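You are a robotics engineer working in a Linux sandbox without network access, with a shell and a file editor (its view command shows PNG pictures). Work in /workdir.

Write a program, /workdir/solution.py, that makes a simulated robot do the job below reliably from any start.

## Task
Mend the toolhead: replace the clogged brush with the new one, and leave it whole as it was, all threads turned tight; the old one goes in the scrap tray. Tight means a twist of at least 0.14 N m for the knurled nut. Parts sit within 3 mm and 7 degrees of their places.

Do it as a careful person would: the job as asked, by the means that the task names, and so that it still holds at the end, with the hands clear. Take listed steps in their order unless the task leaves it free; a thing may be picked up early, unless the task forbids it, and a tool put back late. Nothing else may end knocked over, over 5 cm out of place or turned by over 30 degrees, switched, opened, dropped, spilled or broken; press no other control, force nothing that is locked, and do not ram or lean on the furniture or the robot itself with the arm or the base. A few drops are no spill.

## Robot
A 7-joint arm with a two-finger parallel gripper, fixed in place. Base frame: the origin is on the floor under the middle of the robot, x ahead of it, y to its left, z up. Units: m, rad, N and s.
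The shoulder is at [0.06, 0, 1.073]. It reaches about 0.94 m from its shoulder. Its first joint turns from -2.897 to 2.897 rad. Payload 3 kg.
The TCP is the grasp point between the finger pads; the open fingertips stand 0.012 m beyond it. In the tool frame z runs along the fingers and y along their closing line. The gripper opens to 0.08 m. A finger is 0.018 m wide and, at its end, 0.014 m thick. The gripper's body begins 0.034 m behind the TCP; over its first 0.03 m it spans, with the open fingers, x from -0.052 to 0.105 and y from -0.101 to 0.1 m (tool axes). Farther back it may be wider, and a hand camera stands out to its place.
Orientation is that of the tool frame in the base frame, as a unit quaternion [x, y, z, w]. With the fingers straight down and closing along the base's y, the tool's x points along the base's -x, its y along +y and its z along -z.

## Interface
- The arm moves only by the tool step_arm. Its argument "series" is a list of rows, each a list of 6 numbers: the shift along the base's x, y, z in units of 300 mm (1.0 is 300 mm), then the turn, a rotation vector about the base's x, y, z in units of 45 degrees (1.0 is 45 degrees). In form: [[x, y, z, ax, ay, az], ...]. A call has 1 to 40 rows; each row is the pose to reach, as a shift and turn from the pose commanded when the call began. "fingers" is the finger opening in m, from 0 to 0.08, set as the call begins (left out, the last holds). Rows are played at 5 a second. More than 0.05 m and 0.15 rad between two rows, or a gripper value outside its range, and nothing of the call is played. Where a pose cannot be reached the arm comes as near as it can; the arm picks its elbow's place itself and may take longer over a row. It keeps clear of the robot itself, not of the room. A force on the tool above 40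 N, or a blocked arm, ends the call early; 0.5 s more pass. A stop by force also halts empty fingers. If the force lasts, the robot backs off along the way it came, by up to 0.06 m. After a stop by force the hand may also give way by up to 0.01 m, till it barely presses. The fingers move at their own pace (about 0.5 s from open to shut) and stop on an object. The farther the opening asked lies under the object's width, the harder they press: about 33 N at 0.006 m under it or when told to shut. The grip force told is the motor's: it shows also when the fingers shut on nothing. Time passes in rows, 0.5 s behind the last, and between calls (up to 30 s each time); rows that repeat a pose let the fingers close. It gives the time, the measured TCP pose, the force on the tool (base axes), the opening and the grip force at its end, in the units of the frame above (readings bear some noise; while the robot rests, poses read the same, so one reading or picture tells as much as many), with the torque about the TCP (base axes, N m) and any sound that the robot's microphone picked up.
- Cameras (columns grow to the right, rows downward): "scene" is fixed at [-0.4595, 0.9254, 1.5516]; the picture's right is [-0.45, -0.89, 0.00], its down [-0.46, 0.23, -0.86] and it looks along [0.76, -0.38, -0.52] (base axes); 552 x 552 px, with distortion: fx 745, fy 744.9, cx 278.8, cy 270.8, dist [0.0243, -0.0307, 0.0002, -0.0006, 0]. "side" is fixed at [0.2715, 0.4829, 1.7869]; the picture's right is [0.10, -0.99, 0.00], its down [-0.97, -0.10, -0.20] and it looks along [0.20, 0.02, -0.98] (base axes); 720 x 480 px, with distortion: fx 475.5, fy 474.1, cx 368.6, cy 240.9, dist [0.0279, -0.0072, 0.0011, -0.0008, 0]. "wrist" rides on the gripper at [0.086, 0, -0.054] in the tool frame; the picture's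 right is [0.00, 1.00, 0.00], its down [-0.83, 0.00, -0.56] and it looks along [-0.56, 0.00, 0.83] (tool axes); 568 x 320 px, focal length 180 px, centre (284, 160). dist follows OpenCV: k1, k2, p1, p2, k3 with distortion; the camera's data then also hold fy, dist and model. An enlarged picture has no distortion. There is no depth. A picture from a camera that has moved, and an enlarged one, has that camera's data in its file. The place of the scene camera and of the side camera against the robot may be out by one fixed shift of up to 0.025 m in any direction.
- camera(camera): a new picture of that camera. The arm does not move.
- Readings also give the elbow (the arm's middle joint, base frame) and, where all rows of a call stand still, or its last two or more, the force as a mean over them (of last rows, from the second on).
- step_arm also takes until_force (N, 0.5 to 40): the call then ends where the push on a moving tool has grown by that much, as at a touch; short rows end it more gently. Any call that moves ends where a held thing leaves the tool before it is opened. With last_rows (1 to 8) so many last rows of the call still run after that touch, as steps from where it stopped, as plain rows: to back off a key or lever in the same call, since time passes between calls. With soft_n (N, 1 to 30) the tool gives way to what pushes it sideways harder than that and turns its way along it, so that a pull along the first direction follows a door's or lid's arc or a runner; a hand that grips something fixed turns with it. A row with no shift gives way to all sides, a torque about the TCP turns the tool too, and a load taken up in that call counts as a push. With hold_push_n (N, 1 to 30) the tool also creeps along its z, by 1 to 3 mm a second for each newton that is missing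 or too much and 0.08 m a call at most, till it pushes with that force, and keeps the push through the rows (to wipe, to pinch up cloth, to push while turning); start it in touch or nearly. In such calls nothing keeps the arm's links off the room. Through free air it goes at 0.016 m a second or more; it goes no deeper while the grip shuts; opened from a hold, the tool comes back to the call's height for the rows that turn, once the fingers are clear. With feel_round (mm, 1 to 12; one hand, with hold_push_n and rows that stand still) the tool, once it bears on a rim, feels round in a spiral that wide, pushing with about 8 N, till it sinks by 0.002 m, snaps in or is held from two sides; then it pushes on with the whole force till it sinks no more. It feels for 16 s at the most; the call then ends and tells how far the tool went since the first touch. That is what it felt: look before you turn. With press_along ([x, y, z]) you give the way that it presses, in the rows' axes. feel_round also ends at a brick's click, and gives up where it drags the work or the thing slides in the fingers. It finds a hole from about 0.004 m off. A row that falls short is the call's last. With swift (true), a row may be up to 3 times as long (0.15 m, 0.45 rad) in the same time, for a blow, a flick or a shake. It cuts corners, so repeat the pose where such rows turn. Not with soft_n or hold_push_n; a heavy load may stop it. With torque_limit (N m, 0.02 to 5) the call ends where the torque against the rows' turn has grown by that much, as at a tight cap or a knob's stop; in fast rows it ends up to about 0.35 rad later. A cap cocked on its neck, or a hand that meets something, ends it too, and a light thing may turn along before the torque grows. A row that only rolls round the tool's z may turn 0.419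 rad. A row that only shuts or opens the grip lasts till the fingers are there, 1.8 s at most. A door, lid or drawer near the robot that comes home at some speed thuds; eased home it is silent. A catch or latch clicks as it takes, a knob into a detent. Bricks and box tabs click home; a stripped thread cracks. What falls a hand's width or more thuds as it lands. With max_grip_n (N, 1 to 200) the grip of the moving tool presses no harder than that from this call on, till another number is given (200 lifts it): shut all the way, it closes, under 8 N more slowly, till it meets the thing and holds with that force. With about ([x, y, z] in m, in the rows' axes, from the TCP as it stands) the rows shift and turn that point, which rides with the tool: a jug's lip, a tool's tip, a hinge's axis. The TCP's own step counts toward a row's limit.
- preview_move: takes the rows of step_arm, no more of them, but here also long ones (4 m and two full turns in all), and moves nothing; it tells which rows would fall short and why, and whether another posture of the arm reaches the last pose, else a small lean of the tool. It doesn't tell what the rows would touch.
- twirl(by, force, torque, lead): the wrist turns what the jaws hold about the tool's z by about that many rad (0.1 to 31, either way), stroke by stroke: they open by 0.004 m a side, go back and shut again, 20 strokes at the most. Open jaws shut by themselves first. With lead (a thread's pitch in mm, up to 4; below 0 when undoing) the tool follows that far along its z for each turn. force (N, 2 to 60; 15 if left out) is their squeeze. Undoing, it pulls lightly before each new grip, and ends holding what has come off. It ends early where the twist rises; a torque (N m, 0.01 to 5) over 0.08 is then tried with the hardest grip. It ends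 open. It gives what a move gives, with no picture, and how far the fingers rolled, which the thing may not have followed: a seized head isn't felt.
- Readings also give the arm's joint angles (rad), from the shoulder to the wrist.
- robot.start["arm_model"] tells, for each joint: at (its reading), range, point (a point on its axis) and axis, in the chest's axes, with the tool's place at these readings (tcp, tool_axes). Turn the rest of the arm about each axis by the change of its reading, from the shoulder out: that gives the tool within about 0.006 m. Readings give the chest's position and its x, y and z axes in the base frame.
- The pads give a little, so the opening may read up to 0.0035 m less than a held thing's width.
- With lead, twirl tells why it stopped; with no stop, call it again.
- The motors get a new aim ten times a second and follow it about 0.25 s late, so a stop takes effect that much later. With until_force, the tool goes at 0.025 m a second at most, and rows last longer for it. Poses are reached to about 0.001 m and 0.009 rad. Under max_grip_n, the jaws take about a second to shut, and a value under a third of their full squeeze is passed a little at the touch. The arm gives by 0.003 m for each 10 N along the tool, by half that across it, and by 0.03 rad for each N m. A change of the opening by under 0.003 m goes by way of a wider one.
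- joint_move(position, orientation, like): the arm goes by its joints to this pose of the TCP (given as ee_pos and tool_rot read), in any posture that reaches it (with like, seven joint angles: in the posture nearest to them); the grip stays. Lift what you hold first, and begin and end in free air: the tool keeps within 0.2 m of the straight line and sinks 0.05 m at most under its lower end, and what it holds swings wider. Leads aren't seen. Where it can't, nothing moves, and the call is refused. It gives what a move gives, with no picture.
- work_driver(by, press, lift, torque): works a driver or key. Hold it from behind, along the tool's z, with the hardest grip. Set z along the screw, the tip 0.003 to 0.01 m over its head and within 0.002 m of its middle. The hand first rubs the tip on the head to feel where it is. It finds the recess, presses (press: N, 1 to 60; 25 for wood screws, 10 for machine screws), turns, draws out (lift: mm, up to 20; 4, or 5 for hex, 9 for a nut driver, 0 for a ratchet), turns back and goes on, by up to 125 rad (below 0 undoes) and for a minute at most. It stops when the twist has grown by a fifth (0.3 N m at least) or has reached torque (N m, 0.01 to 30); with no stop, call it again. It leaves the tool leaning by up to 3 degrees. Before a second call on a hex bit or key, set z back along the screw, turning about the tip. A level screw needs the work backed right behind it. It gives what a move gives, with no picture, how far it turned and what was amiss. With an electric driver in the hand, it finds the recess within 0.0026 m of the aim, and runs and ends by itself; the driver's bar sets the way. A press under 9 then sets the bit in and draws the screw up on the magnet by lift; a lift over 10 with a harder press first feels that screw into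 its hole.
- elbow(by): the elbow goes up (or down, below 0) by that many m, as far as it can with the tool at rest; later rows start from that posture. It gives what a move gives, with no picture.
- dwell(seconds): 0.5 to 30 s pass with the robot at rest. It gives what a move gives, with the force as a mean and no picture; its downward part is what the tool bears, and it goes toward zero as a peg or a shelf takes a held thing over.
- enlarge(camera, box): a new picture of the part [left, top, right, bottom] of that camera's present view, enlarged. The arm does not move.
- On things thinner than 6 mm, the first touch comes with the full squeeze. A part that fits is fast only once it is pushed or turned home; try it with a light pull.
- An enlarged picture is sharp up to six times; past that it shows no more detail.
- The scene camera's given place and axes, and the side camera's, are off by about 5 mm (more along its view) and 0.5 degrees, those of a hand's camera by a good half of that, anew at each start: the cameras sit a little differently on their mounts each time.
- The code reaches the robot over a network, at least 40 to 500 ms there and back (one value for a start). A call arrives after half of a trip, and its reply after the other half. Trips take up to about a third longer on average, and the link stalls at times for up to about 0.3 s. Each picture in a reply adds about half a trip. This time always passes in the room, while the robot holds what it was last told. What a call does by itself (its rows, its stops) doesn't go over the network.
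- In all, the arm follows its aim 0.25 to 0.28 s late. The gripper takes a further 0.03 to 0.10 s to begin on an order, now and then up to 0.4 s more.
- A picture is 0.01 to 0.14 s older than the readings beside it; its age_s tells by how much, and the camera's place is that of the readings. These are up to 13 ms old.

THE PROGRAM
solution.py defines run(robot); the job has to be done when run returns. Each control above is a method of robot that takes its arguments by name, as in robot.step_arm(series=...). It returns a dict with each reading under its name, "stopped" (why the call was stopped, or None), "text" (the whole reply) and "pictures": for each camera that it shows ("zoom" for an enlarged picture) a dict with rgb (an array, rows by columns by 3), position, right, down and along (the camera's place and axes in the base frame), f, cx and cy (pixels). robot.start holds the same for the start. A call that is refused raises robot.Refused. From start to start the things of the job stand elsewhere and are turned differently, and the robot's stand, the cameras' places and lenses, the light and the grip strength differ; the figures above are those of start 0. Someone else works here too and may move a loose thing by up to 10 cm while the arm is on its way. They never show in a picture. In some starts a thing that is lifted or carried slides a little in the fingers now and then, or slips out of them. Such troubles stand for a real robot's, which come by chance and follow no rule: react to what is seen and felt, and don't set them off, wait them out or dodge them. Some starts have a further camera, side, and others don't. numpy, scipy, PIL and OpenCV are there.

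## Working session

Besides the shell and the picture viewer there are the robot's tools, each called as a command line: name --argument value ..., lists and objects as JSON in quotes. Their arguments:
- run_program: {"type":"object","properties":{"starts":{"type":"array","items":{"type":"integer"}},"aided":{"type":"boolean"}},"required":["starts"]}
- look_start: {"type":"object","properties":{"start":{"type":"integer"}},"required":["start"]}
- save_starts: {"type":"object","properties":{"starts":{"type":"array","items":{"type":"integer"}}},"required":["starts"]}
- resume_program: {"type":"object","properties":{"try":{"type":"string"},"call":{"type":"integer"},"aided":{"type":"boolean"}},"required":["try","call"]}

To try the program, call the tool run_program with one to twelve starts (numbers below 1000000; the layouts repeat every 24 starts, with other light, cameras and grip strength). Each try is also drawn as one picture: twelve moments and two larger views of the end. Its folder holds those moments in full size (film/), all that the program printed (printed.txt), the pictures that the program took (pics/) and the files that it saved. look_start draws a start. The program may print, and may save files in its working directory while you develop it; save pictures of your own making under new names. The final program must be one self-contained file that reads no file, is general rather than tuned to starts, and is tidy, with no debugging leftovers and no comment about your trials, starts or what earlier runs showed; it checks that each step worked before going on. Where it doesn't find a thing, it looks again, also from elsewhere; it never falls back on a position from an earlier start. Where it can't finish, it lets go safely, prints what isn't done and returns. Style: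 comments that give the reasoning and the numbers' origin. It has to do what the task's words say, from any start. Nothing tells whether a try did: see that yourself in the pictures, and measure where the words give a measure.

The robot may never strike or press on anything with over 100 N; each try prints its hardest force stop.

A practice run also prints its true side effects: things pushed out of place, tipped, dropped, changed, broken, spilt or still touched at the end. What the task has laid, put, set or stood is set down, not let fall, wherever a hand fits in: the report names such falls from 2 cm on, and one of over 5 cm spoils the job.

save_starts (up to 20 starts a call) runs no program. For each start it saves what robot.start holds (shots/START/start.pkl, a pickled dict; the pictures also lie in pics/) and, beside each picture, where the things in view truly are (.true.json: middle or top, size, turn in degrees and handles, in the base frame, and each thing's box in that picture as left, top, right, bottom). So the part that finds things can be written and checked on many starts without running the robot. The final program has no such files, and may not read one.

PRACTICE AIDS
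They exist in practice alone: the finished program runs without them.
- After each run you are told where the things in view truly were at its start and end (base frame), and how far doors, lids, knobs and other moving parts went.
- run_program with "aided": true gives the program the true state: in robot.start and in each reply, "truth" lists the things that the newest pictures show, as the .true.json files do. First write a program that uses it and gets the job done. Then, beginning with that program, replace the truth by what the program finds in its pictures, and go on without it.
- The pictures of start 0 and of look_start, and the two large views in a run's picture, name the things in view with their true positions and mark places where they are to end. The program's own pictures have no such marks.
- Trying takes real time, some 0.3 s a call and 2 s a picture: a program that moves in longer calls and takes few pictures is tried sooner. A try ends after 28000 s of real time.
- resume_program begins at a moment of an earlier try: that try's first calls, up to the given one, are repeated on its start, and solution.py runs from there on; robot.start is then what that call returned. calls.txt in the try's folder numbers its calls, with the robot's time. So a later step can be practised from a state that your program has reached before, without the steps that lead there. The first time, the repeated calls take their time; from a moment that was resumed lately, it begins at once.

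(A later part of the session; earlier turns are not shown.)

```bash
cd /workdir && wc -l src/*.py && cat src/job.py
```

```text
   192 src/arm.py
   160 src/hooks.py
   597 src/job.py
   454 src/scene.py
   348 src/shapes.py
   396 src/vision.py
  2147 total


# ---------------------------------------------------------------------------------------------
# Taking and putting
# ---------------------------------------------------------------------------------------------

@dataclass
class Grip:
    """How a part is gripped. The heights are the TCP's along the part, in mm, as it stands, lies or is upside down."""
    width: float
    standing: float
    lying: float
    upside_down: float = 0
    # For a standing part, the best first. Leaning lengthens the reach, most of all at about 0.9 rad.
    tilts: tuple = (0, 0.3, 0.55, 0.85)


GRIPS = {"cap": Grip(44 * MM, 78, 86, 25),
         # Held by its top, so that the palm stays over the brush's tip when the nut is on its thread.
         "nut": Grip(32 * MM, 46, 32, 6),
         # An upright hand meets the brush's tip before it gets down to the rings; leaning 50 degrees it holds both.
         "buffer": Grip(21 * MM, 12, 6, 0, (0.87,)),
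         "sleeve": Grip(21 * MM, 12, 6, 0, (0.87,)),
         # Taken with the hand leaning back, it lies nearly level once the hand leans forward.
         "old brush": Grip(8 * MM, 90, 75, tilts=(-0.78, -0.65)),
         # By the shaft above the rings, which ride on its collar.
         "new brush": Grip(7 * MM, 99, 75)}


# At the end of its reach the arm gets less far down. Rings may then slide this far on the brush by themselves.
SHORT = 18 * MM


def opened(width):
    """The opening that leaves 12 mm on each side of a thing that wide."""
    return min(width + 24 * MM, 0.08)


def askew(pose, yaw):
    """How far a part that lies is turned from the way in which the hand looks, either end first."""
    return wrap(2 * (direction_of(pose) - yaw)) / 2 if is_level(pose) else 0.0


def span(name, skew):
    """A part's width between fingers that are that far askew to it; they cover 30 mm of its length at most."""
    width, length, skew = GRIPS[name].width, top_of(SHAPES[name]), abs(skew)
    return min(width * np.cos(skew) + length * np.sin(skew), width / np.cos(skew) + 30 * MM * np.tan(skew))


class Handling(Scene):
    def lean(self):
        """The hand's tilt at which the held part is upright."""
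        return np.arctan2(self.held.axis[0], -self.held.axis[2])

    def can_stand(self):
        """Whether the hand can lean far enough to stand its load upright, and holds it squarely."""
        return abs(self.lean()) < 1.05 and abs(self.held.axis[1]) < 0.2

    def grip_at(self, name, pose, yaw, tilt):
        """The stance that grips a part in that pose, the fingertips 1.5 mm or more over what it rests on."""
        grip, length, skew = GRIPS[name], top_of(SHAPES[name]) / MM, askew(pose, yaw)
        if is_level(pose):          # clear of the rings that it carries
            height = grip.lying + 12 * len(self.threaded(name))
            if name not in BRUSHES and heading(yaw) @ pose.axis < 0:      # near the end that the hand leans to
                height = length - height
            if abs(skew) < 0.22:
                yaw += skew
            elif length < 50:       # else the fingers would slide off a corner
                height = length / 2
        elif pose.axis[2] > 0:      # no deeper than leaves 3 mm between the palm and the part's top
            depth = (PALM - 3 * MM - grip.width / 2 * abs(np.sin(tilt))) / np.cos(tilt)
            height = max(grip.standing, length - depth / MM)
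        else:
            height = grip.upside_down
        point = pose.out(height * MM * UP)
        lowest = self.floor(point[None])[0, 2] + (1.5 + 12 * np.cos(tilt) + 9 * abs(np.sin(tilt))) * MM
        return stance([*point[:2], max(point[2], lowest)], yaw, tilt)

    def lying_grip(self, name, pose, tilt, turns, ignore=()):
        """The best grip on a part that lies, with the hand looking one of these turns away from its top."""
        top, limits = direction_of(pose), self.yaws(pose.p)
        yaws = np.add.outer(turns, top + 2 * np.pi * np.arange(-1, 2)).ravel()
        stances = [self.grip_at(name, pose, yaw, tilt) for yaw in yaws if limits[0] <= yaw <= limits[-1]]
        return self.best(stances, ignore, opened(span(name, askew(pose, top + turns[0]))))

    def raising_grip(self, name, pose, ignore=()):
        """Leaning 45 degrees toward the top of a part that lies, the hand can stand it up by leaning as far back."""
        return self.lying_grip(name, pose, 0.8, [0, np.pi] if name in RINGS else [0], ignore)

    def any_grips(self, name, pose, ignore):
        """Grips that only serve to lay a part somewhere else; askew ones get at what lies far off or by a wall."""
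        for skew in (0, 0.45, 0.9, 1.4):
            for tilt in (0, 0.25, -0.25, 0.5, 0.8) if span(name, skew) < 0.066 else ():
                cost, s = self.lying_grip(name, pose, tilt, [skew, -skew, np.pi + skew, np.pi - skew], ignore)
                yield cost + skew, s

    def plan_grip(self, name):
        """The best stance to take a part with, such that it can then be put where it belongs."""
        pose, ignore = self.places[name], self.together(name)
        tilts, opening = GRIPS[name].tilts, opened(GRIPS[name].width)
        if is_level(pose):
            cost, s = self.raising_grip(name, pose, ignore)
            return s if cost < 4 and name != "old brush" else first_easy(self.any_grips(name, pose, ignore))
        if pose.axis[2] < 0 and name not in RINGS:
            tilts = (-0.6,)       # to be laid on its side first
        elif name in RINGS and not any(name in self.threaded(brush) for brush in BRUSHES):
            tilts = (0.7, 0.5, 0.3, 0)      # more would bring the hand's body down on the table
        options = []
        for tilt in tilts:
            cost, s = self.best([self.grip_at(name, pose, yaw, tilt) for yaw in self.yaws(pose.p)], ignore, opening)
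            if not self.on_head(name):
                point = self.seat(name).out(GRIPS[name].standing * MM * UP)
                cost += self.best([stance(point, yaw, tilt) for yaw in self.yaws(point)], self.together("dock"))[0]
            options.append((cost + 4 * abs(tilt - tilts[0]), s))
        return cheapest(options)[1]

    def descend(self, goal, opening):
        """Comes down to a stance with the fingers that far open."""
        arm = self.arm
        arm.fingers(opening)
        arm.settle(at_height(goal, arm.pose.p[2]))
        if arm.slide(goal, stride=0.02) and arm.pose.p[2] - goal[2] > 4 * MM:
            raise Blocked("the hand met something on its way down")
        arm.settle(at_height(goal, max(goal[2], arm.pose.p[2] - MM)))

    def shut(self, name):
        """Shuts the fingers on a part, and checks its width; the pads give by up to 3.5 mm."""
        arm, pose = self.arm, self.places[name]
        skew = askew(pose, arm.stance[3])
        arm.fingers(0.0)
        if -4 * MM < arm.opening - GRIPS[name].width < 1.5 * MM:
            # The pads have centred it between them and squared it to their closing line.
            self.held = arm.pose.inverse() * pose.turned(-skew, arm.pose.p)
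            if name in RINGS and self.held.axis[2] > 0:      # a ring is the same either way up
                self.held = flipped(RING, self.held)
            self.held = Pose(self.held.p * [1, 0, 1], tool_at(stance([0, 0, 0], 0, self.lean())).R.T)
        elif abs(skew) > 0.22 and arm.opening > 8 * MM:
            self.held = arm.pose.inverse() * pose
        else:
            self.lose(name)
            raise Trouble(f"the fingers missed the {name}")
        self.hold(self.riders(name))

    def hold(self, parts):
        """Notes that these parts are in the fingers."""
        self.arm.gripped, self.load = self.arm.opening, parts
        for part in parts:
            del self.places[part]

    def grip(self, name):
        """Goes to a part and shuts the fingers on it."""
        goal = self.approach(lambda: self.plan_grip(name), name)
        self.require(name)
        pose = self.places[name]
        goal = self.grip_at(name, pose, *goal[3:])
        self.descend(goal, opened(span(name, askew(pose, goal[3]))))
        self.shut(name)

    def comes_free(self, twist=0.0):
        """Raises the held part by 1 cm, turning it, and weighs it. If the toolhead came along, it is set back.

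        A part weighs under 0.7 N, and the toolhead, which only stands in its dock, over 2 N.
        """
        arm = self.arm
        before = arm.stance
        arm.move(before + [0, 0, 6 * MM, twist, 0], pace=1.5 * MM)
        # The last way is straight up, so that rubbing in the dock adds to the weight instead of hiding it.
        arm.move(at_height(arm.stance, before[2] + 10 * MM), pace=3 * MM)
        if arm.load() < 1.3:
            return True
        arm.slide(at_height(arm.stance, before[2]))
        return False

    def lift(self):
        """Draws the load straight up and aloft, gently, since it has to come off or out of its post."""
        arm = self.arm
        start = arm.stance
        if arm.slide(self.aloft(start), force=6, stride=0.025):
            name = self.name
            arm.slide(start)
            self.let_go(arm.pose * self.held)
            raise Trouble(f"the {name} is caught")

    def take(self, name):
        self.grip(name)
        self.lift()

    def note(self, pose):
        """Notes that the load is out of the fingers, in that pose."""
        for part, height in self.load.items():
            self.places[part] = pose * Pose(height * UP)
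        self.load = {}

    def open(self, pose):
        self.arm.fingers(opened(max(GRIPS[self.name].width, self.arm.opening)))
        self.note(pose)

    def let_go(self, pose):
        self.open(pose)
        self.arm.move(self.aloft(self.arm.stance), pace=0.015)

    def leave(self, pose, within=6 * MM):
        """Lets go, and looks whether the parts are where they were put. If not, they will be searched for."""
        arm, name, load = self.arm, self.name, self.load
        self.let_go(pose)
        if abs(arm.stance[4]) > 0.4:
            self.travel(self.lookout(middle_of(SHAPES[name], pose), 0.8))
        if self.measure(name, within):
            return
        # A light part can cling to a finger and come up with it. Then the fingers shut on it again.
        arm.fingers(0.0)
        if arm.opening > GRIPS[name].width / 2:
            self.hold(load)
            raise Trouble(f"the {name} clung to a finger")
        arm.fingers(opened(GRIPS[name].width))
        self.lose(*load)
        raise Trouble(f"the {name} is not where it was put")

    def upright(self, foot, yaw):
        """The stance that stands the held part upright with its foot there."""
        return stance(foot - tool_at(stance([0, 0, 0], yaw, self.lean())).R @ self.held.p, yaw, self.lean())

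    def plan_upright(self, feet, ignore=()):
        """A stance that stands the held part on one of these points, the first if that is easy."""
        opening = opened(GRIPS[self.name].width)
        return first_easy(self.best([self.upright(foot, yaw) for yaw in self.yaws(foot)], ignore, opening)
                          for foot in feet)

    def lower(self, foot, mouth, slack=4 * MM, tip=None):
        """Lowers the held part till it rests with its foot at that point, or no more than slack over it.

        It is lined up over the height mouth. tip is the height of a brush's tip that the palm must not meet.
        """
        arm, yaw = self.arm, self.arm.stance[3]

        def aim(offset=np.zeros(3)):
            self.measure_held()
            return self.upright(foot + offset, yaw)

        goal = aim()
        arm.settle(at_height(goal, arm.pose.p[2]))
        over = goal[2] + mouth - foot[2] + 0.012
        if arm.pose.p[2] > over + 0.02:
            arm.slide(at_height(goal, over), stride=0.06)
            goal = aim()
        # Where it catches on a rim, it is raised a little and tried 1.8 mm to each side.
        for side in range(5):
            arm.settle(at_height(goal, arm.pose.p[2]))
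            bottom = max(goal[2] - 12 * MM, goal[2] + self.table.z + 2 * MM - arm.hull(goal)[:, 2].min())
            if tip and abs(goal[4]) < 0.75:
                bottom = max(bottom, tip + 2 * MM - PALM / np.cos(goal[4]))
            while arm.slack(at_height(goal, bottom)) < 0 and bottom < goal[2] + SHORT:
                bottom += MM
            arm.slide(at_height(goal, bottom))
            rest = arm.pose.p[2] - goal[2]
            if rest < -10.5 * MM:
                raise Trouble(f"the {self.name} finds nothing to rest on")
            # No rim stops the cap 12 to 40 mm short, so then it has slid that far in the fingers.
            if rest < max(slack, bottom - goal[2] + 2 * MM) or self.name == "cap" and 0.012 < rest < 0.04:
                return
            if self.name == "cap" and abs(foot[2] + rest - self.brush_tip()) < 5 * MM:
                self.held = flipped(CAP, self.held)
                raise Trouble("the cap stops on the brush's tip, so its closed end is down")
            arm.slide(at_height(arm.stance, arm.pose.p[2] + 4 * MM), force=6)
            goal = aim(1.8 * MM * heading(yaw + side * np.pi / 2))
        raise Trouble(f"the {self.name} does not go down")

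    def park(self):
        """Stands the held part on the table."""
        goal = self.approach(lambda: self.plan_upright(self.parking()))
        foot = self.floor((tool_at(goal) * self.held).p[None])[0]
        self.lower(foot, foot[2], slack=8 * MM)
        self.leave(Pose(foot), 14 * MM)

    def lay(self, spots, drawback, into=()):
        """Lays the held part on its side at one of the floor points that spots gives.

        drawback gives the cost of its lying in a pose. into names the thing that it is laid in, if any.
        """
        arm, name = self.arm, self.name
        self.measure_held()

        def laid(spot, yaw):
            # A brush is let down foot first, 10 degrees off level, which keeps the hand over the tray's rim.
            tilt = self.lean() - np.sign(self.lean()) * (1.4 if name in BRUSHES else np.pi / 2)
            part = tool_at(stance([0, 0, 0], yaw, tilt)) * self.held
            lowest = np.vstack(rims(self.shape_of(self.load), part))[:, 2].min()
            s = stance(spot - [*middle_of(SHAPES[name], part)[:2], lowest], yaw, tilt)
            s[2] += max(spot[2] + 2 * MM - arm.hull(s)[:, 2].min(), 0)
            return s, lying(name, direction_of(part)).moved(spot)

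        def plan(spot):
            ways = [laid(spot, yaw) for yaw in self.yaws(spot)]
            return cheapest((self.best([s], into, opened(arm.opening))[0] + drawback(pose), s) for s, pose in ways)

        goal = self.approach(lambda: first_easy(map(plan, spots())), *into)
        for thing in into:
            self.require(thing, 8 * MM)
        middle = middle_of(SHAPES[name], tool_at(goal) * self.held)
        spot = min(spots(), key=lambda point: np.linalg.norm(point - middle))
        self.measure_held()
        goal, pose = laid(spot, goal[3])
        arm.settle(at_height(goal, arm.pose.p[2]))
        if not arm.slide(at_height(goal, goal[2] + 0.025), stride=0.06):
            arm.slide(at_height(goal, goal[2] - 3 * MM), force=2.5)
        if arm.pose.p[2] - goal[2] > 0.012:
            raise Trouble(f"the {name} does not get down")
        self.leave(pose, 12 * MM)

    def lay_handy(self):
        """Lays the held part on the table such that it can be stood up from there, even if it ends 0.2 rad off."""
        def drawback(pose):      # a grip that low costs 1 anywhere
            return max(self.raising_grip(self.name, pose.turned(off, pose.p))[0] for off in (0.2, -0.2)) - 1

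        self.lay(self.parking, drawback)

    def recover(self, trouble):
        """Gets the hand clear after a trouble. What it still carries, it keeps."""
        arm = self.arm
        if self.goal is not None and not isinstance(trouble, Slipped):
            self.shunned += [self.goal] * (4 if isinstance(trouble, Blocked) else 1)
        if self.load and isinstance(trouble, Slipped):
            self.lose(*self.load)
            arm.gripped, width = None, arm.gripped
            arm.load()
            arm.gripped = width
        if self.load and (not arm.gripped or arm.empty()):
            self.lose(*self.load)
            self.open(arm.pose * self.held)
        elif not self.load:
            arm.fingers(min(arm.opening + 0.015, 0.08))
        elif not self.comes_free():      # it has taken hold on the toolhead after all
            self.leave(self.seat(self.name))
        if "cap" in self.places or self.load:
            top = self.aloft(arm.stance)
            if arm.pose.p[2] < top[2]:
                arm.slide(top, force=8, stride=0.03)
        # The reach of each stance is reckoned with the elbow up.
        arm.call("elbow", by=0.2)


# ---------------------------------------------------------------------------------------------
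# The job
# ---------------------------------------------------------------------------------------------

class Job(Handling):
    def __init__(self, robot):
        super().__init__(robot)
        self.camera = robot.start["pictures"]["scene"]
        self.ready = False      # the table is mapped and the camera calibrated
        self.laid = False       # the old brush was set down in the tray, and did not just fall in
        self.tight = False      # the nut
        self.fast = False       # the cap
        self.checked = False    # the last look

    def look_round(self):
        self.survey(self.camera)
        self.measure_toolhead()
        self.ready = True

    def cap_off(self):
        self.grip("cap")
        # A straight pull would lift the whole toolhead; a small twist pops the cap, and it must rise meanwhile,
        # or it snaps on again. The first twist is toward the middle of the wrist's range.
        way = np.sign(self.yaws(self.arm.pose.p).mean() - self.arm.stance[3])
        if not any(self.comes_free(way * twist) for twist in (0.25, 0.5, -0.5)):
            self.let_go(self.seat("cap"))
            raise Trouble("the cap does not come off")
        self.lift()

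    def nut_stance(self, yaw):
        """Upright over the nut, the palm 3 mm clear of the brush's tip; the fingertips then hold its top 5 mm."""
        return stance([*self.places["dock"].p[:2], self.brush_tip() - PALM + 3 * MM], yaw, 0)

    def down_to_nut(self, yaw):
        self.approach(lambda: self.nut_stance(yaw))
        self.require("nut")
        self.descend(self.nut_stance(yaw), 0.05)

    def nut_off(self):
        """Undoes the nut in strokes over the wrist's whole range; its 22 rad take five.

        The toolhead hangs on it meanwhile, square in its dock, and sinks away as the thread ends.
        So the nut is never let go half off, where it would fall back askew and bind.
        """
        arm, yaws = self.arm, self.yaws(self.places["dock"].p)
        self.down_to_nut(yaws[1])
        for stroke in range(1, 9):
            self.shut("nut")
            if self.comes_free(yaws[-2] - yaws[1]):
                return self.lift()
            self.open(self.seat("nut").moved(THREAD * min(stroke / 5, 1) * UP))
            arm.move(self.nut_stance(yaws[1]))
            arm.settle(self.nut_stance(yaws[1]))
        raise Trouble("the nut does not come off")

    def rings_on(self):
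        """Threads the held rings on the new brush, wherever that stands."""
        height = RING_SEATS[len(self.threaded("new brush"))]

        def foot():
            return self.places["new brush"].out(height * UP)

        def plan():
            low, high = (self.plan_upright([foot() + rise * UP], self.together("new brush")) for rise in (0, SHORT))
            return high if low is None else low

        self.approach(plan, "new brush")
        self.require("new brush")
        tip = self.places["new brush"].p[2] + BRUSH_LENGTH
        self.lower(foot(), tip, slack=8 * MM, tip=tip)
        self.leave(Pose(foot()))

    def into_tray(self):
        def drawback(pose):      # more than 33 degrees across the tray, it would lie on the rim
            return 0 if abs(askew(pose, self.places["tray"].yaw)) < 0.58 else np.inf

        try:
            self.lay(lambda: [self.places["tray"].out(FLOORS["tray"] * UP)], drawback, ("tray",))
        finally:
            self.laid = not self.load

    def mount(self, rise=0.0):
        """Lowers the held part onto or into the toolhead, till it rests that high over its seat. Gives that pose."""
        name = self.name
        self.approach(lambda: self.plan_upright([self.seat(name).p], self.together("dock")))
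        pose = self.seat(name).moved(rise * UP)
        if name == "new brush":
            self.lower(pose.p, self.table.z + top_of(DOCK), slack=6 * MM)
        else:
            self.lower(pose.p, self.brush_tip(), tip=self.brush_tip() if name == "nut" else None)
        return pose

    def brush_in(self):
        self.leave(self.mount())

    def nut_on(self):
        self.leave(self.mount(THREAD))

    def tighten(self):
        """Turns the nut down to 0.23 N m: well over the 0.14 asked for, and under the 0.3 at which the pads slip."""
        arm = self.arm
        self.down_to_nut(arm.bearing(self.places["dock"].p) + 0.8)
        for _ in range(6):
            stopped = arm.call("twirl", by=7.5, force=20, torque=0.23, lead=1.5)["stopped"] or ""
            if stopped:
                break
            arm.settle(self.nut_stance(arm.stance[3]))
        arm.fingers(0.055)
        arm.move(self.aloft(arm.stance), pace=0.015)
        if not self.identify("nut", self.seat("nut"), self.two_views("nut", self.seat("nut"))):
            self.lose("nut")
            raise Trouble("the nut is not on the toolhead")
        # A nut that binds askew gives the twist too, but stands high.
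        if self.places["nut"].p[2] - self.seat("nut").p[2] > THREAD / 2:
            self.nut_off()
            raise Trouble("the nut did not run down its thread")
        if "rose to the torque" not in stopped:
            raise Trouble("the nut is not tight yet")
        self.tight = True

    def cap_on(self):
        pose = self.mount()
        # Held aslant it would swing under the push, so it is then gripped anew.
        if abs(self.lean()) > 0.6:
            self.leave(pose)
        self.press_cap()

    def press_cap(self):
        """Pushes the cap home, no harder than it needs, and tries it with a light pull."""
        arm = self.arm
        if not self.load:
            self.grip("cap")
        for force in (14, 22, 32):
            rows = [[0, 0, -k * MM, 0, 0, 0] for k in range(2, 27, 2)]
            if not arm.play(rows, until_force=force):
                arm.play(-np.array(rows))
            if not self.comes_free():
                self.leave(self.seat("cap"))
                self.fast = True
                return
            arm.slide(at_height(arm.stance, arm.pose.p[2] - 0.012))
        raise Trouble("the cap does not hold")

    def last_look(self):
        """Someone may have moved the tray or the brush in it meanwhile."""
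        self.travel(self.lookout(self.places["tray"].p, 0.0))
        self.glance(self.arm.view())
        self.require("tray", 8 * MM)
        self.require("old brush", 12 * MM)
        self.checked = True

    def scrapped(self):
        pose = self.places.get("old brush")
        return self.laid and pose is not None and self.over("tray", pose.out(np.outer([0, BRUSH_LENGTH], UP))).all()

    def missing(self):
        """The parts that the toolhead still lacks, in the order in which they go on."""
        brush = self.on_head("new brush")
        rings = self.threaded("new brush") if brush else []
        there = {"new brush": brush, "buffer": rings[:1] == RINGS[:1], "sleeve": rings == RINGS,
                 "nut": self.tight, "cap": self.fast}
        return [name for name in there if not there[name]]

    def where_to(self):
        """The step that puts the held part where it has to go now."""
        name = self.name
        if name == "old brush":
            return self.into_tray
        if not self.can_stand():
            return self.lay_handy
        if name == "new brush":
            return self.brush_in
        if name in RINGS and name not in self.lost:
            rings = self.threaded("new brush") + list(self.load)
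            if rings == RINGS[:len(rings)] and not is_level(self.places["new brush"]):
                return self.rings_on
        elif name == self.missing()[0] and name not in self.lost:
            return self.nut_on if name == "nut" else self.cap_on
        return self.park

    def next_step(self):
        """The step that the state of things calls for, so the work goes on from wherever a trouble left it."""
        if not self.ready:
            return self.look_round
        if self.lost and self.name not in self.lost:
            return partial(self.find, next(name for name in SHAPES if name in self.lost))
        if self.load:
            return self.where_to()
        part = next(iter(self.missing()), None)
        if part not in (None, "cap") and self.on_head("cap"):
            return self.cap_off
        if part not in (None, "cap", "nut") and self.on_head("nut"):
            return self.nut_off
        # The rings go straight from the old brush onto the new one, and ride on that into the toolhead.
        for brush in BRUSHES:
            rings = self.threaded(brush)
            if rings and (brush == "old brush" or rings != RINGS[:len(rings)]):
                return partial(self.take, "buffer" if "sleeve" in self.riders("buffer") else rings[-1])
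        if not self.scrapped():
            return partial(self.take, "old brush")
        # Rings that have come loose are fetched while no brush stands out of the toolhead to be in the arm's way.
        if part == "new brush" and not is_level(self.places[part]):
            part = [*RINGS, part][len(self.threaded(part))]
        if part is None:
            return None if self.checked else self.last_look
        if part in ("nut", "cap") and self.on_head(part):
            return self.tighten if part == "nut" else self.press_cap
        return partial(self.take, part)

    def work(self):
        """Does step after step. A whole job has 17; the rest is for second tries."""
        troubles = 0
        for _ in range(70):
            step, self.goal = self.next_step(), None
            if step is None:
                return
            try:
                step()
            except Trouble as trouble:
                print("Trouble:", trouble)
                with suppress(Trouble):
                    self.recover(trouble)
                troubles += 1
                if troubles > 14:
                    break
        raise Hopeless("too many tries")

    def withdraw(self):
        """Sets down what the hand still holds, on a bare spot or else where it is, and gets clear."""
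        arm = self.arm
        with suppress(Trouble):
            if self.load:
                (self.park if self.can_stand() else self.lay_handy)()
        with suppress(Trouble):
            if self.load:
                arm.slide(at_height(arm.stance, self.table.z), stride=0.02)
                self.let_go(arm.pose * self.held)
        with suppress(Trouble):
            arm.slide(at_height(arm.stance, arm.pose.p[2] + 0.04), force=8, stride=0.04)

    def undone(self):
        if not self.ready:
            return ["all of the job"]
        return ([] if self.scrapped() else ["the old brush is not in the tray"]) + [
            f"the {name} is not fitted" for name in self.missing()]


def run(robot):
    job = Job(robot)
    try:
        job.work()
    except Exception as reason:      # whatever ends the work, the hand still has to let go safely
        print("Stopping:", reason)
    job.withdraw()
    undone = job.undone()
    print("Not done: " + "; ".join(undone) if undone else "The toolhead is mended, and the old brush is in the tray.")
```

```bash
cd /workdir && cat src/scene.py src/arm.py
```

```text
# ---------------------------------------------------------------------------------------------
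# What stands where, and how the hand gets about among it
# ---------------------------------------------------------------------------------------------

def cheapest(plans):
    """Of these plans, each (cost, stance), the one of least cost. Its stance is None if none can be done."""
    return min([(np.inf, None), *plans], key=lambda plan: plan[0])


def gap_between(points, shape, pose):
    """How near the nearest of the points is to a body; 0.1 m or more is all the same."""
    near = pose.into(points[np.linalg.norm(points - pose.p, axis=1) < 0.3])
    return min(piece.gaps(near).min(initial=0.1) for piece in shape)


def first_easy(plans):
    """The stance of the first plan that is easy, at a cost under 2, or else of the cheapest."""
    tried = []
    for plan in plans:
        tried.append(plan)
        if plan[0] < 2:
            break
    return cheapest(tried)[1]


class Scene:
    def __init__(self, robot):
        self.arm = Arm(robot)
        self.table = None
        self.places = {}        # the pose of each thing that is not in the fingers
        self.lost = []          # the things whose pose is in doubt
        self.load = {}          # the parts in the fingers, each with its height along the first one
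        self.held = None        # the first one's pose in the tool frame
        self.goal = None        # the stance that the present step works from
        self.shunned = []       # the stances from which a step has failed

    @property
    def name(self):
        return next(iter(self.load), None)

    @staticmethod
    def shape_of(parts):
        return [piece for name, height in parts.items() for piece in raised(SHAPES[name], height / MM)]

    def bodies(self, without=()):
        return [(SHAPES[name], pose) for name, pose in self.places.items() if name not in (*without, *self.lost)]

    def in_hand(self, tool=None):
        return [(self.shape_of(self.load), (tool or self.arm.pose) * self.held)] if self.load else []

    def seat(self, name):
        return Pose(self.places["dock"].p + SEAT[name] * UP)

    def brush_tip(self):
        """The height of a brush's tip in the toolhead."""
        return self.seat("new brush").p[2] + BRUSH_LENGTH

    def on_head(self, name):
        pose = self.places.get(name)
        return pose is not None and pose.axis[2] > 0.9 and np.hypot(*(pose.p - self.places["dock"].p)[:2]) < 0.012

    def over(self, name, points):
        """Which points lie over the floor of the tray, the top of the block or the plate of the dock."""
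        piece = SHAPES[name][0]
        return (np.abs(self.places[name].into(points)[..., :2]) < [piece.a, piece.b]).all(-1)

    def floor(self, points):
        """The points, set down on whatever lies under them."""
        z = np.full(len(points), self.table.z)
        for name, height in FLOORS.items():
            z[self.over(name, points)] += height
        return np.c_[points[:, :2], z]

    def threaded(self, brush):
        """The rings that are on a brush, from its collar up."""
        if brush not in self.places:
            return []
        middles = {ring: self.places[brush].into(middle_of(RING, self.places[ring]))
                   for ring in RINGS if ring in self.places and ring not in self.lost}
        on = [ring for ring, p in middles.items() if np.hypot(*p[:2]) < 6 * MM and 0.05 < p[2] < BRUSH_LENGTH]
        return sorted(on, key=lambda ring: middles[ring][2])

    def riders(self, name):
        """The part and those that ride on it, each with its height along it once it is upright."""
        parts = {name: 0.0}
        if name in BRUSHES:
            parts.update(zip(self.threaded(name), RING_SEATS))
        elif name == "buffer" and "sleeve" not in self.lost:
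            if np.linalg.norm(self.places["sleeve"].p - self.places[name].out(12 * MM * UP)) < 5 * MM:
                parts["sleeve"] = 12 * MM
        return parts

    def together(self, name):
        """The things that stand on or in one another with this one, itself included."""
        here = self.places[name]
        if is_level(here):
            return [name, *self.threaded(name)]
        return [n for n, pose in self.places.items() if np.hypot(*(pose.p - here.p)[:2]) < BLOCK_HOLE + 4 * MM]

    def relocate(self, name, pose):
        """Notes a thing's new pose. What is in the block or the tray goes with it."""
        old = self.places[name]
        if name in ("block", "tray"):
            pose = standing(*pose.p, old.yaw + wrap(2 * (pose.yaw - old.yaw)) / 2)
            for part, place in self.places.items():
                if part not in OBLONG and self.over(name, middle_of(SHAPES[part], place)):
                    self.places[part] = pose * old.inverse() * place
        self.places[name] = pose
        if name in self.lost:
            self.lost.remove(name)

    def lose(self, *names):
        self.lost += [name for name in names if name not in self.lost]

    # ----- choosing stances -----

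    def swept(self, s):
        """Points on the hand and on its load."""
        return np.vstack([self.arm.hull(s), *(p for body in self.in_hand(tool_at(s)) for p in rims(*body))])

    def board_gaps(self, points):
        """The gap to the tall things (the leaflet, 0.27 m high): if they were upright, and as it leans back."""
        height = points[:, 2] - self.table.z
        gap = self.table.at(self.table.to_tall, points) + 2 * np.maximum(height - 0.27, 0)
        return gap.min(), (gap + 0.4 * height).min()

    def yaws(self, point):
        return self.arm.bearing(point) + self.arm.YAWS

    def obstacles(self, ignore):
        """Points on the things. The hand comes from above, so each counts as a column down to the table."""
        tops = np.vstack([points for body in self.bodies(ignore) for points in rims(*body)])
        tops = np.unique(np.round(tops / (2 * MM)), axis=0) * 2 * MM
        points = np.vstack([tops - depth * UP for depth in np.arange(0, 0.17, 0.012)])
        return points[points[:, 2] > self.table.z]

    def awkwardness(self, s, things, opening):
        """The cost of a stance among these obstacles: under 2 it is easy, over 20 the hand touches something."""
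        arm, high = self.arm, at_height(s, self.table.z + 0.27)
        slack = min(arm.ease(s), arm.ease(high), arm.ease(self.vantage(high)))
        if slack < 0:
            return np.inf
        hand_gap, *arm_gaps = (gap_between(things, *body) for body in arm.bodies(s, opening))
        # The hand feels a touch and stops, but the wrist and the forearm do not.
        if min(arm_gaps) < 2 * MM:
            return np.inf
        points = arm.hull(s)
        upright, leaning = self.board_gaps(points)
        gap, height = min(hand_gap, *arm_gaps, leaning), points[:, 2].min() - self.table.z
        # 3 cm of room and of reach are plenty, and 1 cm over the table; then the shortest turn wins.
        lack = np.maximum([0.03 - gap, 0.3 * (0.04 - upright), 0.6 * (0.03 - slack), 0.01 - height], 0)
        failures = sum((np.abs(s - other) < [0.03, 0.03, 0.03, 0.6, 0.2]).all() for other in self.shunned)
        touches = hand_gap < 2 * MM or height < 0
        return lack @ lack / 0.01 ** 2 + 0.05 * abs(s[3] - arm.stance[3]) + 3 * failures + 20 * touches

    def best(self, stances, ignore, opening=0.07):
        """Of these stances the one with most room and reach, as (cost, stance)."""
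        things = self.obstacles(ignore)
        return cheapest((self.awkwardness(s, things, opening), s) for s in stances)

    def parking(self):
        """Bare spots for the held part where the hand (0.12 m round) has room: the best first, 6 cm or more apart."""
        table, arm = self.table, self.arm
        spots = table.spots((table.to_clutter > 0.04) & (table.to_edge > 0.05))
        radius = np.linalg.norm((spots - arm.shoulder)[:, :2], axis=1)

        def nearer_than(room, point):
            return np.maximum(room - np.linalg.norm((spots - point)[:, :2], axis=1), 0)

        tall = self.name == "cap"
        cost = np.linalg.norm(spots - self.places["dock"].p, axis=1)
        for other, pose in self.places.items():
            cost += 8 * nearer_than(0.19 if other in ("tray", "cap") else 0.21 if tall else 0.14, pose.p)
            if tall and other in OBLONG:
                # A hand that leans toward the robot has its wrist low, 0.2 m that way.
                cost += 4 * nearer_than(0.14, pose.p - 0.2 * heading(arm.bearing(pose.p)))
        # Round parts roll if they topple, so they are kept away from the table's edge and from the end of reach.
        for room in (table.at(table.to_edge, spots), 0.92 - radius):
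            cost += 40 * np.maximum(0.22 - room, 0) ** 2
        cost += 8 * np.maximum(0.15 - table.at(table.to_tall, spots), 0)
        rest, chosen = spots[[k for k in cost.argsort() if 0.42 < radius[k] < 0.81]], []
        while len(rest) and len(chosen) < 30:
            chosen.append(rest[0])
            rest = rest[np.linalg.norm(rest - rest[0], axis=1) > 0.06]
        return chosen

    def aloft(self, s):
        """The stance, raised till the hand and its load pass 2 cm over a whole toolhead."""
        return at_height(s, s[2] + self.seat("cap").p[2] + top_of(CAP) + 0.02 - self.swept(s)[:, 2].min())

    @staticmethod
    def vantage(s):
        """A leaning hand has its fingers in the camera's way, so it looks from a little behind."""
        return np.r_[s[:3] + 0.085 * np.sin(max(s[4], 0)) * heading(s[3]), s[3:]]

    def lookout(self, point, side):
        """A stance from which the camera sees the point at a slant, looking that many rad off the arm's bearing."""
        bearing = self.arm.bearing(point)
        s = self.aloft(stance(point - 0.07 * heading(bearing + side), bearing + side, 0))
        # Nearer than 0.38 m to the shoulder the arm folds onto itself.
        s[:3] += max(0.38 - np.linalg.norm((s[:3] - self.arm.shoulder)[:2]), 0) * heading(bearing)
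        for _ in range(40):
            if self.arm.slack(s) > 0.01 and self.board_gaps(self.swept(s))[1] > 0.03:
                break
            s[:3] -= 0.01 * heading(bearing)
        return s

    def travel(self, goal):
        """Rises, goes over everything and ends aloft over goal; nearer to the robot where need be."""
        arm = self.arm
        z = max(self.aloft(arm.stance + k * (goal - arm.stance))[2] for k in (0, 0.5, 1))
        start, end = at_height(arm.stance, max(z, arm.pose.p[2])), at_height(goal, z)
        least = min(arm.ease(start), arm.ease(end), 0.01) - MM

        def drawn_in(s, radius):
            out = (s[:3] - arm.shoulder)[:2]
            return np.r_[arm.shoulder[:2] + out * min(1, radius / np.linalg.norm(out)), s[2:]]

        def margin(route):
            steps = [a + k * (b - a) for a, b in zip(route, route[1:]) for k in np.linspace(0, 1, 13)]
            return min(min(arm.ease(s) - least, self.board_gaps(self.swept(s))[1] - 0.025, 0) for s in steps)

        # The outermost route that is free wins, since that keeps the load over the table.
        routes = [[start, drawn_in(start, r), drawn_in(end, r), end] for r in (1.0, *np.arange(0.78, 0.53, -0.04))]
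        for s in max(routes, key=margin):
            if np.abs(s - arm.stance).max() > 4 * MM:
                arm.move(s)
        if z - self.aloft(goal)[2] > 0.02:
            arm.move(self.aloft(goal))

    def approach(self, planner, *things):
        """Goes to look at the stance that planner gives, and plans anew while things turn out to have moved.

        If there is no such stance, the things that it is for will be looked for anew.
        """
        for _ in range(5):
            self.goal = planner()
            if self.goal is None:
                self.lose(*things)
                raise Trouble(f"the {next(iter(things), 'place')} is out of reach")
            self.travel(self.vantage(self.goal))
            if not self.glance(self.arm.view()):
                return self.goal
        raise Trouble("the things keep moving")

    # ----- finding and measuring things -----

    def survey(self, camera):
        """Maps the table from above and finds the dock, the tray and the block."""
        arm = self.arm
        # The fixed camera points at the work, which gives the first bearing to look in.
        eye, along = np.array(camera["position"]), np.array(camera["along"])
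        ahead = arm.bearing(eye + along * (arm.shoulder[2] - 0.3 - eye[2]) / along[2])
        height = arm.shoulder[2] + 0.05
        arm.move(at_height(arm.stance, max(height, arm.pose.p[2])))
        views = []
        for bearings in ((-0.36, 0, 0.36), (0.7, 0.18, -0.18, -0.7), (-1.1, -1.5, 1.1, 1.5)):
            for bearing in ahead + np.array(bearings):
                point = [*(arm.shoulder + 0.55 * heading(bearing))[:2], height]
                arm.move(stance(point, (ahead + bearing) / 2, 0.3), pace=0.04)
                views.append(arm.view())
            table = self.table = Table(views, arm.shoulder)
            # The things show as islands in the bare table.
            islands = table.top & (table.to_clutter < 0.012) & ndimage.binary_dilation(table.bare, iterations=16)
            self.places = {}
            for name in OBLONG:
                for pose in search(views, name, resting(name, False), table.spots(islands), table.CELL)[:1]:
                    self.places[name] = fit_resting(views, SHAPES[name], pose, 8 * MM)[0]
            if len(self.places) == len(OBLONG):
                return
        raise Trouble("not found on the table: " + ", ".join(n for n in OBLONG if n not in self.places))

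    def measure_toolhead(self):
        """Looks at the dock from all round, which gives its place, the table's height and the camera's error."""
        arm, table, dock = self.arm, self.table, self.places["dock"]
        bearing = arm.bearing(dock.p)
        views = []
        # Yaw, tilt and height over the table. Two heights and a strong lean pin down the camera's depth.
        for yaw, tilt, height in ((0.0, 0.0, 0.33), (-0.9, 0.0, 0.22), (0.7, 0.0, 0.22), (2.2, 0.0, 0.22),
                                  (2.6, 0.8, 0.25), (3.1, 0.3, 0.38)):
            s = self.vantage(stance(dock.p + height * UP, bearing + yaw, tilt))
            while arm.slack(s) < 0.005:
                s[:3] -= 0.01 * heading(bearing)
            arm.move(s, pace=0.04)
            views.append(arm.view(np.vstack(rims(DOCK, dock)) * 1.25 - 0.25 * dock.p))
        table.views.append(arm.view())
        dock, error, fit = calibrate(views, dock)
        # The dock's edges are all sharp, and every height is taken from it, so it has to fit better than the rest.
        if fit < 0.78:
            raise Trouble("the dock could not be measured")
        self.places["dock"], table.z, arm.error = dock, dock.p[2], error
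        for view in table.views:
            view.camera = view.given.varied(error)
        for name in ("tray", "block"):
< truncated lines 297-361 >
...        raise Trouble(f"the {name} is not where it should be")

    def two_views(self, name, guess):
        """Enlarged pictures of a place from two sides, which give a thing's height and lean as well."""
        views = []
        for side in (1.0, -1.0):
            self.travel(self.lookout(middle_of(SHAPES[name], guess), side))
            views.append(self.close_view(SHAPES[name], guess, 15 * MM))
        return views

    def identify(self, name, guess, views):
        """Fits a loose part either way up, and a brush with or without the rings. Tells whether it is there."""
        options = [({name: 0.0}, guess)]
        if name in ("cap", "nut") and np.hypot(*(guess.p - self.places["dock"].p)[:2]) > 0.012:
            options.append(({name: 0.0}, flipped(SHAPES[name], guess)))
        elif name in BRUSHES and set(RINGS) <= set(self.lost):
            options.append(({name: 0.0, **dict(zip(RINGS, RING_SEATS))}, guess))
        fits = [(parts, *fit_resting(views, self.shape_of(parts), pose, 8 * MM, self.in_hand() + self.bodies(parts),
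                                     loose=name not in OBLONG)) for parts, pose in options]
        # The clear cap looks nearly the same upside down, but is far likelier to stand as it was carried.
        fits.sort(key=lambda fit: -fit[2] - (0.1 if name == "cap" else 0.05) * fit[1].axis[2])
        return any(self.accept(parts, views, pose, fit) for parts, pose, fit in fits)

    def posts(self, name):
        """The poses of a part that sits on or in another thing, wholly or partly."""
        def along(start, length):
            return [start * Pose(height * UP) for height in np.arange(0, length, 2 * MM)]

        if name in RINGS:
            return [pose for brush in BRUSHES if brush in self.places and brush not in self.lost
                    for pose in along(self.places[brush] * Pose(RING_SEATS[0] * UP), 0.056)]
        starts = [] if name in OBLONG else [self.seat(name)]
        if name in BRUSHES:
            # The other brush looks alike, so its place is left out.
            taken = [pose.p for other, pose in self.places.items() if other in BRUSHES and other != name]
            starts = [one for one in starts + self.holes() if all(np.linalg.norm(one.p - p) > 0.02 for p in taken)]
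        return [pose for start in starts for pose in along(start, 0.012)]

    def on_posts(self, name, views):
        """The post that the part most likely is on by these pictures, if any."""
        shape, posts = SHAPES[name], self.posts(name)
        scores = [np.mean([scan(view, shape, [pose], grid(MM, MM), 2 * MM, self.bodies()).max() for view in views])
                  for pose in posts]
        found = [posts[np.argmax(scores)]] if max(scores, default=0) > 0.25 else []
        if name == "buffer" and "sleeve" not in self.lost:      # the sleeve hides it, if it is still on top
            found.append(self.places["sleeve"] * Pose(-12 * MM * UP))
        return [pose for pose in found if pose.p[2] > self.table.z - 4 * MM]

    def on_floor(self, name, views, around, radius, grain):
        """Where the thing may stand or lie by these pictures, within that radius of a point; the likeliest first."""
        table = self.table
        spots = around + grid(radius, grain)
        spots = spots[(table.at(table.to_edge, spots) > 0) & (table.at(table.to_tall, spots) > 0)]
        spots = np.c_[spots[:, :2], np.full(len(spots), table.z)] if name in OBLONG else self.floor(spots)
        return search(views, name, resting(name, True), spots, grain, self.bodies())

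    def find(self, name):
        """Looks for a lost thing: from all sides round its last place, then to the left and to the right."""
        last, tried = self.places[name].p, []
        for aside in (0, 0.25, -0.25):
            point, views = last + aside * heading(self.arm.bearing(last) + np.pi / 2), []
            # A part that falls from the hand's height can roll about 0.4 m.
            for sides, radius in (((1.0, -0.6), 0.2), ((2.2, 3.1), 0.42)):
                for side in sides:
                    self.travel(self.lookout(point, side))
                    views.append(self.arm.view())
                    self.glance(views[-1])
                    if name not in self.lost:
                        return
                if any(self.identify(name, guess, self.two_views(name, guess)) for guess in self.on_posts(name, views)):
                    return
                guesses = [guess for guess in self.on_floor(name, views, point, radius, 5 * MM)
                           if all(np.linalg.norm(guess.p - other.p) > 0.01 for other in tried)]
                for guess in guesses[:3]:
                    # The close pictures tell better how it lies, and whether its colours are right.
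                    close = self.two_views(name, guess)
                    for pose in self.on_floor(name, close, middle_of(SHAPES[name], guess), 12 * MM, 2 * MM)[:1]:
                        if self.identify(name, pose, close):
                            return
                    tried.append(guess)
        raise Hopeless(f"the {name} is nowhere to be seen")

    def measure_held(self):
        """Sees how the load lies in the fingers now, since it may have slid."""
        (shape, pose), = self.in_hand()
        view = self.close_view(shape, pose, 8 * MM)
        fits = [fit_held(view, shape, self.held)]
        # A long part can also slide toward its foot farther than one fit looks.
        if fits[0][1] < SURE:
            fits += [fit_held(view, shape, self.held * Pose(-slide * UP)) for slide in (0.018, 0.036)]
        held, fit = max(fits, key=lambda found: found[1])
        # Little else can lie between the fingers, so less support will do.
        if fit > 0.75 * SURE:
            self.held = held


# ---------------------------------------------------------------------------------------------
# The arm. A stance is [x, y, z, yaw, tilt]: the TCP, the way the wrist camera looks, and how far
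# the hand leans that way (camera on top). The fingers' closing line always stays level.
# ---------------------------------------------------------------------------------------------

class Trouble(Exception):
    """A step did not come out as it should."""


class Slipped(Trouble):
    """A part has left the fingers."""


class Blocked(Trouble):
    """Something was in the hand's or the arm's way."""


class Hopeless(Exception):
    """The job cannot be finished."""


FINGERS_DOWN = np.diag([-1.0, 1.0, -1.0])

# The hand in the tool frame fills only a cross of its given envelope: its body, the camera, a box opposite that,
# and farther back a guide handle and the flange.
HAND = [box(20, 102, -95, -34), box(47, 15, -75, -42, x=66), box(16, 18, -80, -45, x=-36),
        box(22, 22, -150, -115, x=-62, y=-62), rod(60, -270, -100)]
# The wrist is about a ball of 80 mm radius.
WRIST = [rod(76, -30, 40), rod(60, -55, -30), rod(35, -75, -55)]


def stance(point, yaw, tilt):
    return np.r_[point, yaw, tilt]


def tool_at(s):
    return Pose(s[:3], turn("z", s[3]) @ turn("y", s[4]) @ FINGERS_DOWN)


def at_height(s, z):
    return np.r_[s[:2], z, s[3:]]


class Arm:
    # From the arm model: the wrist's centre lies 0.207 m behind the TCP and 0.088 m toward the shoulder,
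    # and upper arm and forearm span 0.72 m. The last joint leaves this range of yaw about the arm's bearing.
    WRIST_BACK, WRIST_ASIDE, UPPER_ARM, FOREARM = 0.207, 0.088, 0.327, 0.393
    YAWS = np.radians(np.arange(-95, 186, 10))

    def __init__(self, robot):
        self.robot = robot
        self.shoulder = np.add(robot.start["chest position"], robot.start["arm_model"]["point"][0])
        self.error = np.zeros(6)      # of the wrist camera's mount
        self.gripped = None           # the width of what is carried
        self.read(robot.start)

    def read(self, reply):
        self.pose = Pose(reply["ee_pos"], Rot.from_quat(reply["tool_rot"]).as_matrix())
        self.opening = reply["grip_width"]
        closing, along = self.pose.R[:, 1], self.pose.R[:, 2]
        # The last joint tells which of the yaws, a full turn apart, the wrist is wound to.
        wound = self.bearing(self.pose.p) - reply["joint angles"][6]
        yaw = wound + wrap(np.arctan2(-closing[0], closing[1]) - wound)
        self.stance = stance(self.pose.p, yaw, np.arctan2(-along @ heading(yaw), -along[2]))

    def call(self, control, **arguments):
        """Uses one of the robot's controls and takes in its readings."""
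        try:
            reply = getattr(self.robot, control)(**arguments)
        except self.robot.Refused as refusal:
            raise Trouble(f"the robot refused: {refusal}") from refusal
        if "joint angles" in reply:
            self.read(reply)
        if self.gripped and ("left the tool" in (reply.get("stopped") or "") or self.empty()):
            raise Slipped("a part slipped from the fingers")
        return reply

    def empty(self):
        """Whether the fingers have shut further than what they carried would let them."""
        return self.opening < self.gripped - 3.5 * MM

    def bearing(self, point):
        return np.arctan2(point[1] - self.shoulder[1], point[0] - self.shoulder[0])

    def wrist(self, s):
        along = tool_at(s).axis
        out = s[:3] - self.WRIST_BACK * along - self.shoulder
        aside = out - along * (out @ along)
        return self.shoulder + out - self.WRIST_ASIDE * aside / np.linalg.norm(aside)

    def bodies(self, s, opening=0.07):
        """The hand with the room between its fingers, the wrist, and the forearm's end, which rises from that."""
        wrist, half = self.wrist(s), opening / MM / 2
        forearm = wrist - 0.08 * heading(self.bearing(wrist)) + 0.04 * UP
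        fingers = [box(9, half + 14, -12, 12), box(9, half + 28, -34, -12)]
        return [(HAND + fingers, tool_at(s)), (WRIST, Pose(wrist)), (WRIST, Pose(forearm))]

    def hull(self, s):
        return np.vstack([points for body in self.bodies(s) for points in rims(*body)])

    def slack(self, s):
        """How much farther the arm could stretch at this stance."""
        return self.UPPER_ARM + self.FOREARM - 5 * MM - np.linalg.norm(self.wrist(s) - self.shoulder)

    def ease(self, s):
        """The slack, or less near the wrist's stop: it bends back by 0.58 rad, and more if it can roll aside."""
        wrist, along = self.wrist(s), tool_at(s).axis
        out, span = heading(self.bearing(wrist)), np.linalg.norm(wrist - self.shoulder)
        cosine = (span ** 2 + self.FOREARM ** 2 - self.UPPER_ARM ** 2) / (2 * span * self.FOREARM)
        # The forearm's axis dips 0.21 rad more than the line from the elbow to the wrist.
        dip = np.arccos(np.clip(cosine, -1, 1)) - np.arcsin((wrist - self.shoulder)[2] / span) + 0.21
        bend = np.arctan2(-along[2], along @ out) - dip
        return min(self.slack(s), self.WRIST_BACK * (bend + 0.58 + 0.4 * abs(along @ np.cross(UP, out))))

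    def play(self, rows, **options):
        """Plays rows of (shift, rotation vector) in m and rad. Tells whether it ended at a touch."""
        series = (np.array(rows, float) / ([0.3] * 3 + [np.pi / 4] * 3)).tolist()
        reply = self.call("step_arm", series=series, **options)
        stopped = reply["stopped"] or ""
        if any(key.startswith("out of reach") for key in reply):
            raise Trouble("a pose is out of reach")
        if stopped and ("until_force" not in options or "blocked" in stopped):
            raise Blocked(stopped)
        return bool(stopped)

    def way_to(self, s):
        """The row that leads from the measured pose to this stance."""
        return np.r_[s[:3] - self.pose.p, Rot.from_matrix(tool_at(s).R @ self.pose.R.T).as_rotvec()]

    def move(self, goal, pace=0.03):
        """Goes straight to a stance, easing in and out, at pace m a row or less."""
        start = self.stance
        # A row's turn is a rotation vector from the call's start, so one call turns 2.4 rad at most.
        legs = int(np.hypot(*(goal - start)[3:]) // 2.4) + 1
        for leg in range(1, legs + 1):
            here, there = self.stance, start + (goal - start) * leg / legs
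            need = max(np.linalg.norm((there - here)[:3]) / pace, np.hypot(*(there - here)[3:]) / 0.14)
            n = min(int(1.6 * need) + 1, 40)
            self.play([self.way_to(here + (there - here) * (1 - np.cos(np.pi * k / n)) / 2) for k in range(1, n + 1)])

    def settle(self, goal):
        """Goes to a stance and takes out the last millimetre. The joints stick, so full corrections overshoot."""
        if np.linalg.norm(goal[:3] - self.pose.p) > 4 * MM or np.abs(goal - self.stance)[3:].max() > 0.02:
            self.move(goal, pace=0.015)
        for _ in range(3):
            way = self.way_to(goal)
            if np.linalg.norm(way[:3]) < 0.7 * MM and np.linalg.norm(way[3:]) < 0.009:
                break
            self.play([0.7 * way])

    def slide(self, goal, force=3.0, stride=8 * MM):
        """Goes up or down the plumb line through goal, in strides that each steer back onto the line.

        Tells whether it met something on the way. A stop counts only if the next stride gets no farther.
        """
        met = None
        while abs(goal[2] - self.pose.p[2]) > 0.7 * MM:
            rest = goal[2] - self.pose.p[2]
            way = 0.5 * self.way_to(goal)
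            way[2] = rest / np.ceil(abs(rest) / stride)
            n = int(abs(way[2]) / 0.02) + 1
            if self.play([way * k / n for k in range(1, n + 1)], until_force=force):
                if met is not None and abs(self.pose.p[2] - met) < 1.2 * MM:
                    return True
                met = self.pose.p[2]
            elif abs(rest) <= stride:
                break
        return False

    def fingers(self, opening):
        self.gripped = None
        self.play([np.zeros(6)] * 2, fingers=opening)

    def load(self):
        """The size of the force on the tool, as a mean over a second and a half."""
        reply = self.call("dwell", seconds=1.5)
        return np.linalg.norm(reply.get("mean force", reply["ft_force"]))

    def view(self, points=None):
        """A picture from the wrist camera: the whole frame, or enlarged to hold these points."""
        if points is None:
            return View(self.call("camera", camera="wrist")["pictures"]["wrist"], self.opening, self.error)
        q = (self.pose * MOUNT).varied(self.error).into(points)
        size = np.array([568, 320])
        uv = np.clip(180 * q[:, :2] / np.maximum(q[:, 2:], 0.01) + size / 2, 0, size)
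        # Past six times an enlarged picture shows no more.
        half = size / 2 * np.clip(((np.ptp(uv, axis=0) + 16) / size).max(), 1 / 6, 1)
        middle = np.clip((uv.min(0) + uv.max(0)) / 2, half, size - half)
        frame = [int(round(v)) for v in (*(middle - half), *(middle + half))]
        return View(self.call("enlarge", camera="wrist", box=frame)["pictures"]["zoom"], self.opening, self.error)
```

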